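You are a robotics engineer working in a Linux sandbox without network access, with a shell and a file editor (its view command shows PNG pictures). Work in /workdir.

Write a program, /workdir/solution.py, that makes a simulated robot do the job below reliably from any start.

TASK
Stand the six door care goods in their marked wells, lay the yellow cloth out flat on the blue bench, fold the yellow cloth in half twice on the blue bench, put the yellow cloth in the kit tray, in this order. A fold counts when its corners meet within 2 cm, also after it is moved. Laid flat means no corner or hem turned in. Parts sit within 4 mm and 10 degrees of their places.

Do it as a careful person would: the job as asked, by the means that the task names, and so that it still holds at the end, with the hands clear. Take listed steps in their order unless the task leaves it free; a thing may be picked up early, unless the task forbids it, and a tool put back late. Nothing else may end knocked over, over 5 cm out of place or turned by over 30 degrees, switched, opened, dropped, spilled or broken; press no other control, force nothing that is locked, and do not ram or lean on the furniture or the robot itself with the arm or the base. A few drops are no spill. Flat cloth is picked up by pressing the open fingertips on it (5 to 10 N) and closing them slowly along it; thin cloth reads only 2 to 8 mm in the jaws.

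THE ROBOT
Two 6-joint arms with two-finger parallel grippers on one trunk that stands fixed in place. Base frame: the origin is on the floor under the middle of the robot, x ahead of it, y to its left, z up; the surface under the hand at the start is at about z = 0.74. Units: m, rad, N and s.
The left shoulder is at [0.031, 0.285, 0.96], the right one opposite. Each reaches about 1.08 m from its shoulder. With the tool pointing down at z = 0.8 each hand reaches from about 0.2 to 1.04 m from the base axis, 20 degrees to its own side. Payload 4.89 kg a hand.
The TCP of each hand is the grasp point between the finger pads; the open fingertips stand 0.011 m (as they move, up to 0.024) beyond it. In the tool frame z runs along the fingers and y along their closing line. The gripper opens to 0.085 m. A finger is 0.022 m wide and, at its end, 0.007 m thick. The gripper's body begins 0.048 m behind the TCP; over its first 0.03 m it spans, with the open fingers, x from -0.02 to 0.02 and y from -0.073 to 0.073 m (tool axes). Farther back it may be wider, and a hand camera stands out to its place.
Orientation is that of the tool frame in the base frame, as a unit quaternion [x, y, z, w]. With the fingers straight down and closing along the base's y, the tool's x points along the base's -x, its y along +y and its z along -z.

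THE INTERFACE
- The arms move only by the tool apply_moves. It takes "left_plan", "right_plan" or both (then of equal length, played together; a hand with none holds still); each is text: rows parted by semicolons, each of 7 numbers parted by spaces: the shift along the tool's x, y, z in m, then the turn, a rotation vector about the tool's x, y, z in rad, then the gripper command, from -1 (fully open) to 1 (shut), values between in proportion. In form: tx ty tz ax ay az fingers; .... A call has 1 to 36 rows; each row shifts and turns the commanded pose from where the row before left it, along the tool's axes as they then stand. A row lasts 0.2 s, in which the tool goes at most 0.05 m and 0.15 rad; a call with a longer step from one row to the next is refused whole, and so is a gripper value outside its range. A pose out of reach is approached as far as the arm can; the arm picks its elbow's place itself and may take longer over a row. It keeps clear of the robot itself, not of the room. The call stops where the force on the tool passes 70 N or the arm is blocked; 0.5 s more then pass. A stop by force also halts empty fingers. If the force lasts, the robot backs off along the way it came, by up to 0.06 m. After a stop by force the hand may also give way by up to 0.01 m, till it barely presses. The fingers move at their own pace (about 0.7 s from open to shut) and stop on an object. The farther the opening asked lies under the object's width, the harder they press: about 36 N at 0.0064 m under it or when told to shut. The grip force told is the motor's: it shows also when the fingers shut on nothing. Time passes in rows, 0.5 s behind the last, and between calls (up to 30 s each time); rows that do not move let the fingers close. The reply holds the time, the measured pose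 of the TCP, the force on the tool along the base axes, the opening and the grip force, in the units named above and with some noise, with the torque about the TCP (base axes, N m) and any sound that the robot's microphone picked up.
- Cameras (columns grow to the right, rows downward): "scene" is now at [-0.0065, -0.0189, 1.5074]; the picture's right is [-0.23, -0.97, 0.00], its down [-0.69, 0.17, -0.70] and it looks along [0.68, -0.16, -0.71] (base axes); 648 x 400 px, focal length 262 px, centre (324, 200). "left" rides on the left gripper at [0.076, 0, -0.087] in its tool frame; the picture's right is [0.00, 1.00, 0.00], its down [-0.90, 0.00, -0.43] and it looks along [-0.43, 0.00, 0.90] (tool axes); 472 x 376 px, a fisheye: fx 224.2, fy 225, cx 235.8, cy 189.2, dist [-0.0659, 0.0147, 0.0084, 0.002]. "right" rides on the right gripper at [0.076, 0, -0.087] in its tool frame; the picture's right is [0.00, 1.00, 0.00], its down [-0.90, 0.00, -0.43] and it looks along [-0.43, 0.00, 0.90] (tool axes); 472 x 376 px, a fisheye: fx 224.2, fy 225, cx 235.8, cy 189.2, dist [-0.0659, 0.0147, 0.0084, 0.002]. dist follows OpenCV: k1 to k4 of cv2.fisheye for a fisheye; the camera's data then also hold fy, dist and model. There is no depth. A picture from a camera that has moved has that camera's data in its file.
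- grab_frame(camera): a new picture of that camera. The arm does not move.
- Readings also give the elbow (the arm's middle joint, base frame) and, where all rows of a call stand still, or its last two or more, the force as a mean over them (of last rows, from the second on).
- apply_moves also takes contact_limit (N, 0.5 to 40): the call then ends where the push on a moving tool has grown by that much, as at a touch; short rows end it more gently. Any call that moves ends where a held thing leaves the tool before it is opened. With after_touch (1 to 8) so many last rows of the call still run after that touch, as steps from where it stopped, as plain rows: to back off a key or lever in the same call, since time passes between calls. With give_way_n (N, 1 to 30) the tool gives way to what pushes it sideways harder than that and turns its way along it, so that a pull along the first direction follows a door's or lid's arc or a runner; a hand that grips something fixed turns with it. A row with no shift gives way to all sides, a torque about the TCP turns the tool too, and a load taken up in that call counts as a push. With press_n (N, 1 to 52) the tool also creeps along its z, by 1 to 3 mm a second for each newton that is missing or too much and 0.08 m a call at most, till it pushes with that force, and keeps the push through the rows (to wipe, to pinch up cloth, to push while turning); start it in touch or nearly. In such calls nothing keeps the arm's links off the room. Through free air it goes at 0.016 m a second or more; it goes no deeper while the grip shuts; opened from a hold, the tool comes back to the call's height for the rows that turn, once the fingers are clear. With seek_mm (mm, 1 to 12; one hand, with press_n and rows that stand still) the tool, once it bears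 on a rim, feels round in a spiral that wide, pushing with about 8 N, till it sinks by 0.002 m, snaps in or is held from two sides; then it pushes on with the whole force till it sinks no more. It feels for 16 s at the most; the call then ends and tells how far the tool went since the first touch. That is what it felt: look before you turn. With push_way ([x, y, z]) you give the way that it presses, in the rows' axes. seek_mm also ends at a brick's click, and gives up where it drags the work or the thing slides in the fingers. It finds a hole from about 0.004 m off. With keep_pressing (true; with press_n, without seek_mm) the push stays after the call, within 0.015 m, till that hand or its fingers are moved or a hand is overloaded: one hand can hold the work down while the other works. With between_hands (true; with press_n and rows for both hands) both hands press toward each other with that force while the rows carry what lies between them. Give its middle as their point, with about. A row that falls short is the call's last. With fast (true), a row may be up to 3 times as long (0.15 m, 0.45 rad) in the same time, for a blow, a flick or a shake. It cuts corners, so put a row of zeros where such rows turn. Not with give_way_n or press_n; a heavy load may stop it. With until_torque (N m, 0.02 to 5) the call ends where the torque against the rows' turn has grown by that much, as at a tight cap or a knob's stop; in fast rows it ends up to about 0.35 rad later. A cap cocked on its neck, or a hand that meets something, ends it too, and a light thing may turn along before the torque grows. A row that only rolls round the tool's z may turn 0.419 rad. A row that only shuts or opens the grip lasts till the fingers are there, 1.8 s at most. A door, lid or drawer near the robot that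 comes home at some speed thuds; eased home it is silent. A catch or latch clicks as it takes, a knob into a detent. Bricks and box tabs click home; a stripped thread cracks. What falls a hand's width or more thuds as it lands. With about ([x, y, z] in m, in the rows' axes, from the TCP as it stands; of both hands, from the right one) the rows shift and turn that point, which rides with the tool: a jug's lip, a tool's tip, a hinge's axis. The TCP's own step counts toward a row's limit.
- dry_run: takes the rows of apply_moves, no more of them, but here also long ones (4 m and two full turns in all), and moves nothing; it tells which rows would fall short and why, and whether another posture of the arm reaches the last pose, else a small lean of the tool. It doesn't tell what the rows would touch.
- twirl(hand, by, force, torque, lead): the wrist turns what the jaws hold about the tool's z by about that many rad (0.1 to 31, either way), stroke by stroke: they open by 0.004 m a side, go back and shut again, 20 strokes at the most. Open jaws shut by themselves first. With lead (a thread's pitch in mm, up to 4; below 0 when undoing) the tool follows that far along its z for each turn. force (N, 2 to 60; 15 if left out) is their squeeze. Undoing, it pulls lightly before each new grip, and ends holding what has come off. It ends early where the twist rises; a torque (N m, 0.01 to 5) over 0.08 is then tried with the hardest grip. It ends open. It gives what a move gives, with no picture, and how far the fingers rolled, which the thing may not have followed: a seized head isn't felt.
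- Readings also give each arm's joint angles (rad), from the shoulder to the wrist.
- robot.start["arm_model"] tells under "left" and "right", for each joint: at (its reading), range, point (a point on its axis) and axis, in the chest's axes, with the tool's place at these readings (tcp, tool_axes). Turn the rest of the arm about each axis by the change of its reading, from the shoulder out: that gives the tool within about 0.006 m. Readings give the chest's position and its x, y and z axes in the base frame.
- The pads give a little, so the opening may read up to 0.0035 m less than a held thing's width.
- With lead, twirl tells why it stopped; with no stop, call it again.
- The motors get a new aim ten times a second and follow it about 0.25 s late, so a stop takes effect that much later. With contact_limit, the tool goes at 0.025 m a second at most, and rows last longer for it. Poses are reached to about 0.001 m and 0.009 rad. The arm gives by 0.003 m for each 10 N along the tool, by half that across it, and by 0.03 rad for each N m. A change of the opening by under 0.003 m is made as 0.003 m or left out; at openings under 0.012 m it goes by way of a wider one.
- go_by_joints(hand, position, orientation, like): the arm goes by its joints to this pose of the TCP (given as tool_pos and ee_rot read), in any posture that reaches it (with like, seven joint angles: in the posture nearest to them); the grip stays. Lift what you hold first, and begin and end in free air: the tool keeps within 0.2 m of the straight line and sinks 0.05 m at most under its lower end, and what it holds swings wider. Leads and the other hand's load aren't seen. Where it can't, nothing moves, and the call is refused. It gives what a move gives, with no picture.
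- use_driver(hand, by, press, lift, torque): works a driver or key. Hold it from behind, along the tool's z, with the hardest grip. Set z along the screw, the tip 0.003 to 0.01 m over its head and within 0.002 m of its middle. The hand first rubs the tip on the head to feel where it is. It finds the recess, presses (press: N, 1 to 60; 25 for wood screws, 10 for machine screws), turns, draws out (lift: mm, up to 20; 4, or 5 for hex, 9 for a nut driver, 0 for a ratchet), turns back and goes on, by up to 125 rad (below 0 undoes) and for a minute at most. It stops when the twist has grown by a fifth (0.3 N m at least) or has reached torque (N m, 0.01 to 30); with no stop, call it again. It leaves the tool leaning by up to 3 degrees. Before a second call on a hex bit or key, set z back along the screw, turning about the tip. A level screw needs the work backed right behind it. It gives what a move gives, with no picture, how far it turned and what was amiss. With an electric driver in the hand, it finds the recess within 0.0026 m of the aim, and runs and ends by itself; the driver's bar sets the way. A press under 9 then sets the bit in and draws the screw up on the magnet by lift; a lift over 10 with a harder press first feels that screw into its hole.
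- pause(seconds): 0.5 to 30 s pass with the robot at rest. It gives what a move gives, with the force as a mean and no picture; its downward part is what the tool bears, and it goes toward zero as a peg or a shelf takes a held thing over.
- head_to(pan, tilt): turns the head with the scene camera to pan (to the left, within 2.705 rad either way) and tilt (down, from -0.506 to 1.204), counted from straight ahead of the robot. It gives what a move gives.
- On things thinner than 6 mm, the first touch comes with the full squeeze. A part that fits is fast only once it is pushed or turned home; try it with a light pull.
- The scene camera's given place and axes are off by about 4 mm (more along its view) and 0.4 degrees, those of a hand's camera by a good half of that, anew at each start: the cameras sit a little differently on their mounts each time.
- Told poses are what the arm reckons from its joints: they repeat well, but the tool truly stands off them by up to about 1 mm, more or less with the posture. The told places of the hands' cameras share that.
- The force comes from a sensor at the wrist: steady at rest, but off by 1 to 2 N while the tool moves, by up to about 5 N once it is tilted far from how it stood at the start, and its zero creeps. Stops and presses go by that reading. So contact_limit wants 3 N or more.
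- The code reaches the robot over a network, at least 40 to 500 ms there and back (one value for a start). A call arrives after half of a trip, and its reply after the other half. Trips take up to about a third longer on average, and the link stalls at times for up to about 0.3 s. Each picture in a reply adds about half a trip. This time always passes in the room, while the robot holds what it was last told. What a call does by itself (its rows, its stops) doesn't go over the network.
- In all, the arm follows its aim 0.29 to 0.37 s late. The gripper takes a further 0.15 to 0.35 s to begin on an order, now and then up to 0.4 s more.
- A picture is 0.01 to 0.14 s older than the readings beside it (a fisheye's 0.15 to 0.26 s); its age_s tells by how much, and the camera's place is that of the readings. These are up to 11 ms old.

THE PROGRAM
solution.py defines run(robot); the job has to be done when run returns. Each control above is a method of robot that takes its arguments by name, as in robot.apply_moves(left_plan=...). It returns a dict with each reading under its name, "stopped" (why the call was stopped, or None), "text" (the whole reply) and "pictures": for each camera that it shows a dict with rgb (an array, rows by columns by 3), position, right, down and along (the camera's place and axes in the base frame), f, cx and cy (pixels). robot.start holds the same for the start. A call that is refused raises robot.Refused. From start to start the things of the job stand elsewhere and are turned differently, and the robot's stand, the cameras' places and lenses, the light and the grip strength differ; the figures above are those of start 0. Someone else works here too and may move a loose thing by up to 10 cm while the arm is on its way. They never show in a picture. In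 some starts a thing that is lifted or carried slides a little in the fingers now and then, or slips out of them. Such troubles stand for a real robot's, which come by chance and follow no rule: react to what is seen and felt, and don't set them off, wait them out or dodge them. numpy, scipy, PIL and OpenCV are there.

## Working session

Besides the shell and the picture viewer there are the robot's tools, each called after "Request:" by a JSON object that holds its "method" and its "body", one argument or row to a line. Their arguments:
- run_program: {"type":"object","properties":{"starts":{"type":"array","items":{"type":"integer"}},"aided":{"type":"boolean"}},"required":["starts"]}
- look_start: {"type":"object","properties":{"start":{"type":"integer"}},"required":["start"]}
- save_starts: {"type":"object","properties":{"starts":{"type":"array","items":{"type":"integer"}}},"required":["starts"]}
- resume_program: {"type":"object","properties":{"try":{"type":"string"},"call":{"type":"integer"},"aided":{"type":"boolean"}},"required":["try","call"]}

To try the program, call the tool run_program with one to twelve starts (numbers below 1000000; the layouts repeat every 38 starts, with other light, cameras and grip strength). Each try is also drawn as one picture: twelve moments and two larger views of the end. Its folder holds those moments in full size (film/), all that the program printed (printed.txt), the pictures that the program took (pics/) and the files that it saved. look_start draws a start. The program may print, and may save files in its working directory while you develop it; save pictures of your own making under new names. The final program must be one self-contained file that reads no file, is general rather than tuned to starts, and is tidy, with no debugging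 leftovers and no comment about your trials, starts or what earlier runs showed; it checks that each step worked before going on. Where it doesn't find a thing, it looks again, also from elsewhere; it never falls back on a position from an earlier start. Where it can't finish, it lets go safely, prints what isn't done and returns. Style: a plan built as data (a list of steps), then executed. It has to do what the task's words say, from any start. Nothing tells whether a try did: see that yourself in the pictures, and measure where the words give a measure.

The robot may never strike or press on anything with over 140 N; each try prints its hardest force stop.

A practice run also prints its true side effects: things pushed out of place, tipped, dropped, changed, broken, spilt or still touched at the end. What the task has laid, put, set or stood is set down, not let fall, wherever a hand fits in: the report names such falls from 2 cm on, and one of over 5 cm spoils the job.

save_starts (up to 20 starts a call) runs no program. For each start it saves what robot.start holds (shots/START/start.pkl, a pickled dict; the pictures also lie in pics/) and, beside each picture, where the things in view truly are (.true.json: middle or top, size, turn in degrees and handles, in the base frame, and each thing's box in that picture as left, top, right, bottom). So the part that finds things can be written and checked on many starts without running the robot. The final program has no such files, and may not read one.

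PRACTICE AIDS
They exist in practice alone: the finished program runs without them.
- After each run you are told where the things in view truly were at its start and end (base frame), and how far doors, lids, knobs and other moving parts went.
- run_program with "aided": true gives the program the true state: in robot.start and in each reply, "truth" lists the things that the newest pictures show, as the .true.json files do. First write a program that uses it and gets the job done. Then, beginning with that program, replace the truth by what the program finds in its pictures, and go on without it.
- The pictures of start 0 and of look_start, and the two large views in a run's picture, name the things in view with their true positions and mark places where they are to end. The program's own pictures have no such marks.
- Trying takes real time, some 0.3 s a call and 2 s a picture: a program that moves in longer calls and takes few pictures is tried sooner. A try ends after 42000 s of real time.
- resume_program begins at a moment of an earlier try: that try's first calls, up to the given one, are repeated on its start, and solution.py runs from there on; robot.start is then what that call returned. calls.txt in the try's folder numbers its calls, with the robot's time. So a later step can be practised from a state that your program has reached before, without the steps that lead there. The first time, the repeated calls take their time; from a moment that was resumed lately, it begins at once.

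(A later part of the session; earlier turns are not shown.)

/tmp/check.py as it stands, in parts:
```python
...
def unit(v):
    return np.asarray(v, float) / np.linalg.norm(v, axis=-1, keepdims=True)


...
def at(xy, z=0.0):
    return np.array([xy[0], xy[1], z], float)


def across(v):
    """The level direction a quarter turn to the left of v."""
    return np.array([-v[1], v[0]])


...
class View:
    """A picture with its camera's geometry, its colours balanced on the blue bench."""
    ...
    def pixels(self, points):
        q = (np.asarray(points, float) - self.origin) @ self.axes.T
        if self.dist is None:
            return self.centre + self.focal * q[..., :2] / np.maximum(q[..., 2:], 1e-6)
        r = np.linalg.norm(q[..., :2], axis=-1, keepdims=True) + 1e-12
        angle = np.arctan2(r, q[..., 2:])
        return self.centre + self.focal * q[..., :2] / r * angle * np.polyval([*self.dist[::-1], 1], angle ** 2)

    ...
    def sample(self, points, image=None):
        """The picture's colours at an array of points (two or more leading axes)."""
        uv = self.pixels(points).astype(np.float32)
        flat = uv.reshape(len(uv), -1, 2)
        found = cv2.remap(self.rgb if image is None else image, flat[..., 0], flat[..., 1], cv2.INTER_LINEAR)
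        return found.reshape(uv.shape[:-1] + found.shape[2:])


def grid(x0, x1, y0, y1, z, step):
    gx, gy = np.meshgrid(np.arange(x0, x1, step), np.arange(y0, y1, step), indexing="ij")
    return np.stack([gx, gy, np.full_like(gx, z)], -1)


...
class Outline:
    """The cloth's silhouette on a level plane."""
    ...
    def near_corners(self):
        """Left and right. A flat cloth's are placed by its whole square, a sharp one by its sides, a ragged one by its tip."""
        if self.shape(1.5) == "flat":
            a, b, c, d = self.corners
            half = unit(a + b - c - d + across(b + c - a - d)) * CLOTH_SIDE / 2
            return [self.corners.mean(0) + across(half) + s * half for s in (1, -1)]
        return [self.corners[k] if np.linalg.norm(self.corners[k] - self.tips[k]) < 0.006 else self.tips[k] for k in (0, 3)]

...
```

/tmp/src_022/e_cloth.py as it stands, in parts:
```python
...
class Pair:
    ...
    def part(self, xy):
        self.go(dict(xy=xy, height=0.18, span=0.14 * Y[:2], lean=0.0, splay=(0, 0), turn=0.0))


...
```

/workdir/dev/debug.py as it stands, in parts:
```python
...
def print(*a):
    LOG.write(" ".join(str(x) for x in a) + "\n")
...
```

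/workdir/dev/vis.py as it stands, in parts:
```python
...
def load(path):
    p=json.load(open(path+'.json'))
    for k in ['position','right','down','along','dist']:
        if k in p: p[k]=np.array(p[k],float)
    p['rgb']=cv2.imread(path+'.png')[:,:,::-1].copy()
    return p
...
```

```bash
cd /workdir; cat > dev/curls.py <<'EOF'
# every close look at the near corners in the unaided runs -> dev/curls.pkl (survey file, two close files, accepted?)
import sys,glob,json,pickle,numpy as np,cv2
from multiprocessing import Pool
sys.path.insert(0,'/workdir'); import solution as S
def meta(f): return json.load(open(f))
def view(f):
    p=meta(f); p['rgb']=cv2.imread(f[:-4]+'png')[...,::-1]; return S.View(p)
def one(d):
    fs=sorted(glob.glob(d+'/pics/*.json'),key=lambda f:int(f.split('/')[-1].split('_')[0]))
    fs=[f for f in fs if 'scene' not in f and 'true' not in f]; ms=[meta(f) for f in fs]; out=[]
    for i in range(len(fs)-2):
        a,b,c=ms[i:i+3]
        if fs[i].endswith('right.json') and abs(a['position'][2]-1.117)<.006 and fs[i+1].endswith('left.json') and abs(b['position'][2]-.954)<.012 and abs(c['position'][2]-.954)<.012 and abs(b['along'][2]+.9)<.03:
            nxt=ms[i+3] if i+3<len(fs) else None
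            out.append((d.split('/')[-1],fs[i:i+3],bool(nxt) and fs[i+3].endswith('left.json')))
    return out
if __name__=='__main__':
    ds=[d for r in ('044','045','049','053','054','055','059') for d in sorted(glob.glob(f'/workdir/runs/{r}_start*'))]
    res=sum(Pool(4).map(one,ds),[])
    pickle.dump(res,open('/workdir/dev/curls.pkl','wb'))
    print(len(res),sum(r[2] for r in res),len({r[0] for r in res}))
EOF
nproc; time python dev/curls.py
```

```text
2
101 79 82
real	0m1.840s
user	0m0.944s
sys	0m0.228s
```

```bash
cd /workdir; cat > dev/curls2.py <<'EOF'
import sys,pickle,numpy as np,cv2
sys.path.insert(0,'/workdir/dev'); from curls import *
res=pickle.load(open('/workdir/dev/curls.pkl','rb')); data=[]
for name,fs,acc in res:
    o=S.Outline(view(fs[0]),.741,least=.08); 
    for f,k,sd,(x,y) in zip(fs[1:],(0,3),(1,-1),o.near_corners()):
        v=view(f)
        try: part=S.Outline(v,.741,(x-.03,x+.075,*sorted((y+.03*sd,y-.075*sd))))
        except S.Trouble: continue
        cx,cy=x+.025,y-.025*sd; h=.05
        im=np.clip(v.sample(S.grid(cx-h,cx+h-1e-6,cy-h,cy+h-1e-6,.741,2*h/200)),0,255).astype(np.uint8)[::-1,::-1,::-1][:200,:200].copy()
        data.append(dict(name=name,f=f,k=k,sd=sd,xy=(x,y),acc=acc,lack=part.blunt[k],corners=part.corners,waves=part.waves,rim=part.rim,im=im,whole=o.blunt[k],area=o.area,wc=o.corners))
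pickle.dump(data,open('/workdir/dev/curls2.pkl','wb')); print(len(data))
EOF
time python dev/curls2.py
cat > dev/curls3.py <<'EOF'
import sys,pickle,numpy as np,cv2
sys.path.insert(0,'/workdir'); import solution as S
data=pickle.load(open('/workdir/dev/curls2.pkl','rb'))
for d in data:
    c,k=d['corners'],d['k']; a,b=S.unit(c[(k+1)%4]-c[k]),S.unit(c[k-1]-c[k]); d['ang']=np.degrees(np.arccos(a@b))
    d['wave']=max(d['waves'][k],d['waves'][k-1])
    # square corner fitted on the stretches 25..70 mm from it
    rim=d['rim']; p=np.array(d['xy']); w=d['wc']; u=S.unit(w[1]+w[2]-w[0]-w[3]+ -S.across(w[0]+w[1]-w[2]-w[3])); v=-d['sd']*S.across(u)
    q=(rim-p)@np.array([u,v]).T
    side=q[(q[:,0]>.03)&(q[:,0]<.068)&(q[:,1]<.015),1]; near=q[(q[:,1]>.03)&(q[:,1]<.068)&(q[:,0]<.015),0]
    cc=np.array([np.median(near),np.median(side)]); d['sq']=np.linalg.norm(q-cc,axis=1).min(); d['cc']=p+cc[0]*u+cc[1]*v
acc=[d for d in data if d['acc']]
print('accepted',len(acc)); print('lack',np.percentile([d['lack']*1000 for d in acc],[50,75,90,97,100]).round(1)); print('sq',np.percentile([d['sq']*1000 for d in acc],[50,75,90,97,100]).round(1))
acc.sort(key=lambda d:-d['sq']); ims=[]
for d in acc[:24]:
    print(d['name'],d['k'],'lack %.1f sq %.1f whole %.1f ang %.0f wave %.1f'%(d['lack']*1e3,d['sq']*1e3,d['whole']*1e3,d['ang'],d['wave']*1e3))
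    im=d['im'].copy(); x,y=d['xy']; cx,cy=x+.025,y-.025*d['sd']
    px=lambda p:(int(100-(p[1]-cy)*2000),int(100-(p[0]-cx)*2000))
    cv2.circle(im,px(d['cc']),2,(0,0,255),-1); cv2.circle(im,px(d['corners'][d['k']]),2,(0,0,0),-1)
    cv2.putText(im,'%s %.1f %.1f'%(d['name'].replace('start',''),d['lack']*1e3,d['sq']*1e3),(3,13),0,.45,(0,0,0),1); ims.append(im)
cv2.imwrite('/workdir/pics/m.png',np.vstack([np.hstack(ims[i:i+8]) for i in range(0,24,8)]))
EOF
python dev/curls3.py
```

```text
202
accepted 158
lack [1.3 2.3 3.  4.3 5.2]
sq [ 2.9  4.2  5.8  7.7 22.7]
045_start126 0 lack 5.0 sq 22.7 whole 7.8 ang 112 wave 35.9
059_start182 3 lack 1.2 sq 11.0 whole 6.0 ang 106 wave 5.1
044_start120 3 lack 1.6 sq 8.6 whole 5.3 ang 103 wave 2.9
055_start213 0 lack 2.8 sq 7.8 whole 8.8 ang 96 wave 2.0
044_start113 0 lack 2.7 sq 7.8 whole 6.3 ang 95 wave 1.1
049_start147 0 lack 4.3 sq 7.7 whole 6.0 ang 94 wave 2.3
045_start137 3 lack 4.9 sq 7.7 whole 9.0 ang 83 wave 1.7
054_start161 0 lack 3.0 sq 7.6 whole 7.3 ang 96 wave 1.6
044_start117 0 lack 2.4 sq 7.1 whole 3.6 ang 97 wave 3.3
054_start168 0 lack 2.6 sq 6.4 whole 6.8 ang 96 wave 2.0
055_start173 0 lack 2.5 sq 6.4 whole 8.3 ang 96 wave 1.5
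045_start132 0 lack 3.3 sq 6.3 whole 7.9 ang 94 wave 1.5
044_start118 0 lack 1.1 sq 6.2 whole 6.4 ang 98 wave 1.5
053_start148 0 lack 2.4 sq 6.2 whole 10.7 ang 97 wave 5.3
044_start120 0 lack 0.5 sq 6.0 whole 4.6 ang 96 wave 1.4
054_start163 0 lack 3.2 sq 5.9 whole 5.9 ang 93 wave 1.8
055_start176 0 lack 2.3 sq 5.8 whole 5.9 ang 95 wave 1.0
044_start114 0 lack 3.1 sq 5.7 whole 8.6 ang 94 wave 1.6
049_start141 3 lack 5.2 sq 5.7 whole 3.4 ang 91 wave 1.5
049_start146 0 lack 2.6 sq 5.7 whole 7.2 ang 95 wave 0.9
045_start132 3 lack 4.2 sq 5.5 whole 3.2 ang 92 wave 1.8
044_start123 3 lack 1.6 sq 5.4 whole 3.7 ang 96 wave 1.6
045_start137 0 lack 3.8 sq 5.2 whole 7.0 ang 92 wave 1.5
055_start208 0 lack 3.0 sq 5.1 whole 6.2 ang 94 wave 2.3
real	0m30.022s
user	0m28.858s
sys	0m1.480s
```

View /workdir/pics/m.png

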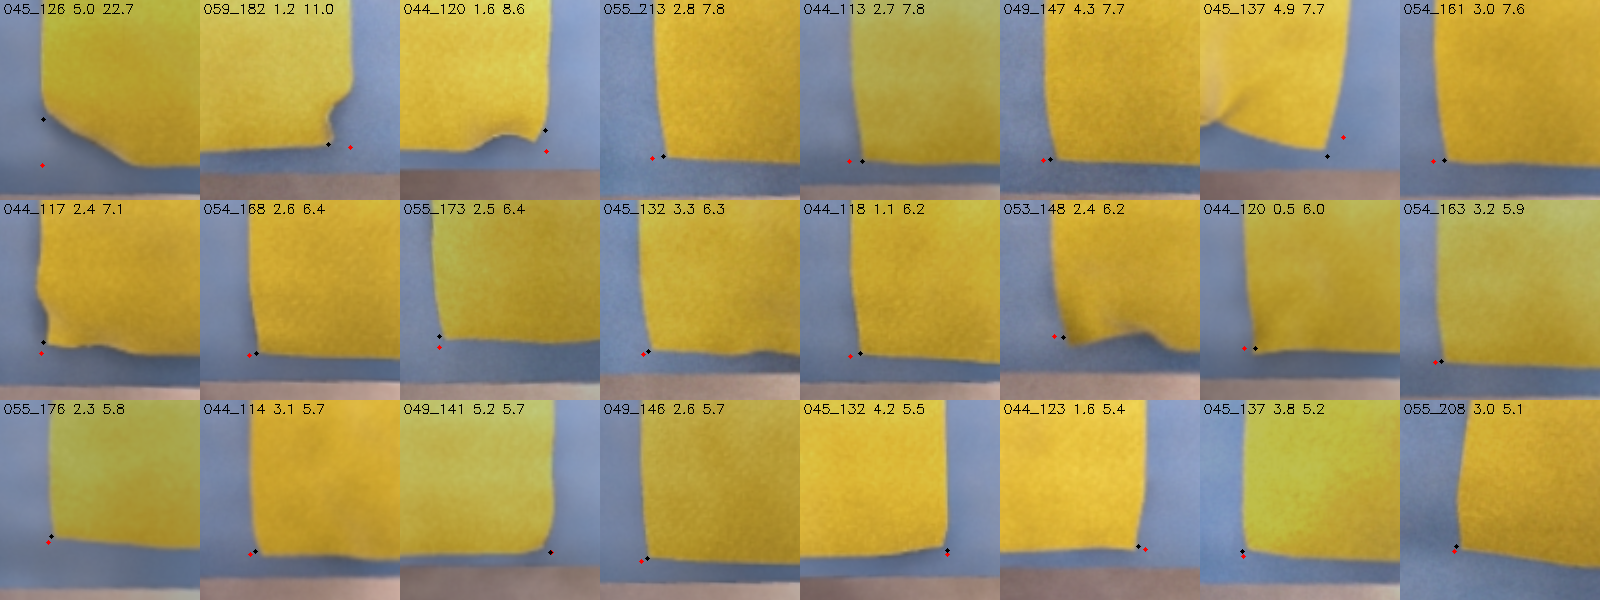

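```bash
cd /workdir; cat > dev/curls4.py <<'EOF'
import sys,pickle,numpy as np,cv2
sys.path.insert(0,'/workdir/dev'); from curls import *
res=pickle.load(open('/workdir/dev/curls.pkl','rb')); rows=[]
for want,k in (('045_start126',0),('059_start182',3),('044_start120',3),('053_start148',0)):
    name,fs,acc=[r for r in res if r[0]==want and r[2]][-1]; o=S.Outline(view(fs[0]),.741,least=.08); ims=[]
    print(name,[f.split('/')[-1] for f in fs],o.area,o.lengths.round(3),o.blunt.round(4),[r[2] for r in res if r[0]==want])
    c=o.near_corners()[k//3]
    for f in fs:
        v=view(f); u,w=v.pixels(S.at(c+.015*S.unit(o.middle-c),.741)); h=45; Z=330
        M=np.array([[Z/2/h,0,Z/2-u*Z/2/h],[0,Z/2/h,Z/2-w*Z/2/h]])
        im=cv2.warpAffine(cv2.imread(f[:-4]+'png'),M,(Z,Z),flags=cv2.INTER_CUBIC); cv2.putText(im,name+' '+f.split('/')[-1][:-5],(3,14),0,.5,(255,255,255),1); ims.append(im)
    rows.append(np.vstack(ims))
cv2.imwrite('/workdir/pics/m.png',np.hstack(rows))
EOF
python dev/curls4.py; cat runs/045_start126/printed.txt | cut -c1-150
```

```text
045_start126 ['460_right.json', '463_left.json', '465_right.json'] 1.0293206980671796 [0.296 0.294 0.296 0.294] [0.0078 0.0029 0.0004 0.0025] [False, True]
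059_start182 ['422_right.json', '425_left.json', '427_right.json'] 1.0241485269281292 [0.296 0.295 0.294 0.293] [0.0042 0.0035 0.0007 0.006 ] [True]
044_start120 ['368_right.json', '372_left.json', '374_right.json'] 1.0250281478701444 [0.294 0.298 0.298 0.289] [0.0046 0.0033 0.0008 0.0053] [True]
053_start148 ['670_right.json', '673_left.json', '675_right.json'] 0.9958481891536874 [0.291 0.292 0.293 0.286] [0.0107 0.0004 0.0008 0.0053] [True, True]
stand good 2 of 6 in its well: stopped in row 31 (right hand): the held thing left the tool; the commanded pose is now the measured one
stand good 2 of 6 in its well: stopped in row 7 (right hand): the held thing left the tool; the commanded pose is now the measured one
a corner of the cloth is not flat yet
lay the cloth out flat: the cloth does not lie flat yet
```

View /workdir/pics/m.png

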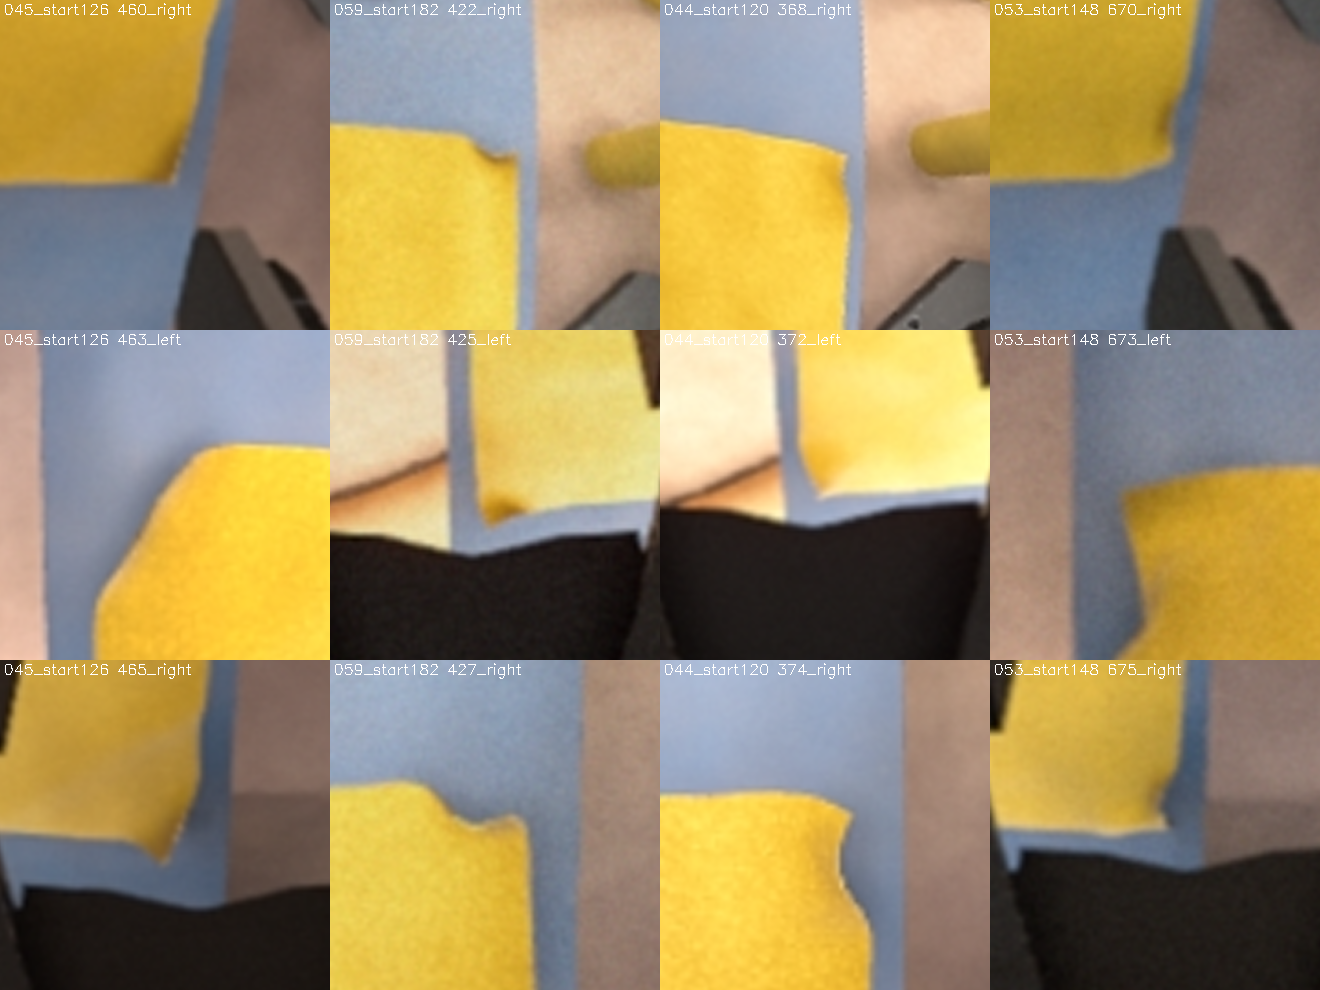

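```bash
cd /workdir
cat > dev/curls5.py <<'EOF'
import sys,pickle,numpy as np,cv2
exec(open('/workdir/dev/curls3.py').read().split("acc=[d for")[0])
from collections import OrderedDict
by=OrderedDict()
for d in data: by.setdefault(d['name'],[]).append(d)
ims=[]
for name,ds in by.items():
    if all(d['acc'] for d in ds): continue
    print(name,' | '.join('%s %s %.1f/%.1f'%(d['f'].split('/')[-1][:5],'A' if d['acc'] else '-',d['lack']*1e3,d['sq']*1e3) for d in ds))
    for d in ds:
        if d['acc']: continue
        if max(d['lack'],d['sq']-.004)<.0045: continue
        im=d['im'].copy(); cv2.putText(im,'%s %s %.1f %.1f'%(name.replace('start','')[4:],d['f'].split('/')[-1][:5],d['lack']*1e3,d['sq']*1e3),(3,13),0,.45,(0,0,0),1); ims.append(im)
while len(ims)%8: ims.append(0*ims[0])
cv2.imwrite('/workdir/pics/m.png',np.vstack([np.hstack(ims[i:i+8]) for i in range(0,len(ims),8)]))
EOF
python dev/curls5.py
```

```text
044_start115 361_l - 3.2/5.4 | 363_r - 6.2/9.0 | 387_l A 1.8/3.5 | 389_r A 0.5/0.8
044_start116 477_l - 7.2/7.8 | 479_r - 1.8/1.7 | 490_l - 5.8/6.4 | 492_r - 1.6/2.1 | 505_l - 5.3/6.4 | 507_r - 1.6/1.5 | 531_l A 0.9/1.0 | 533_r A 1.3/2.0
044_start119 392_l - 2.7/3.4 | 394_r - 0.5/4.8
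044_start123 382_l - 0.7/2.0 | 384_r - 0.7/0.7 | 397_l - 0.2/0.9 | 399_r - 0.9/0.5 | 423_l A 3.0/2.8 | 425_r A 1.6/5.4
045_start124 754_l - 1.6/1.9 | 756_r - 1.6/0.7
045_start126 448_l - 6.9/22.6 | 450_r - 0.0/0.4 | 463_l A 5.0/22.7 | 465_r A 0.7/0.7
045_start135 374_l - 3.2/5.6 | 376_r - 5.3/12.5 | 401_l A 2.5/3.6 | 403_r A 0.8/0.0
045_start137 371_l - 2.2/6.8 | 373_r - 5.0/6.3 | 397_l - 2.2/1.6 | 399_r - 0.4/2.1 | 413_l - 2.6/1.6 | 415_r - 0.3/2.2 | 439_l A 3.8/5.2 | 441_r A 4.9/7.7
049_start141 381_l - 0.6/1.5 | 383_r - 5.6/5.7 | 397_l - 0.7/1.5 | 399_r - 5.5/6.0 | 423_l - 3.6/3.4 | 425_r - 1.5/0.4 | 449_l - 0.8/4.2 | 451_r - 1.8/3.0 | 814_l - 1.0/1.0 | 816_r - 8.4/9.2 | 826_l A 1.0/0.9 | 828_r A 5.2/5.7
049_start143 391_l - 1.8/2.8 | 393_r - 1.5/3.5
049_start144 374_l - 3.2/6.1 | 376_r - 0.3/1.0 | 400_l A 1.1/2.2 | 402_r A 2.1/2.2
053_start152 460_l - 0.2/1.5 | 462_r - 0.7/1.6
054_start160 400_l - 0.9/0.9 | 402_r - 0.8/2.3 | 567_l A 3.7/5.1 | 569_r A 0.8/1.4
```

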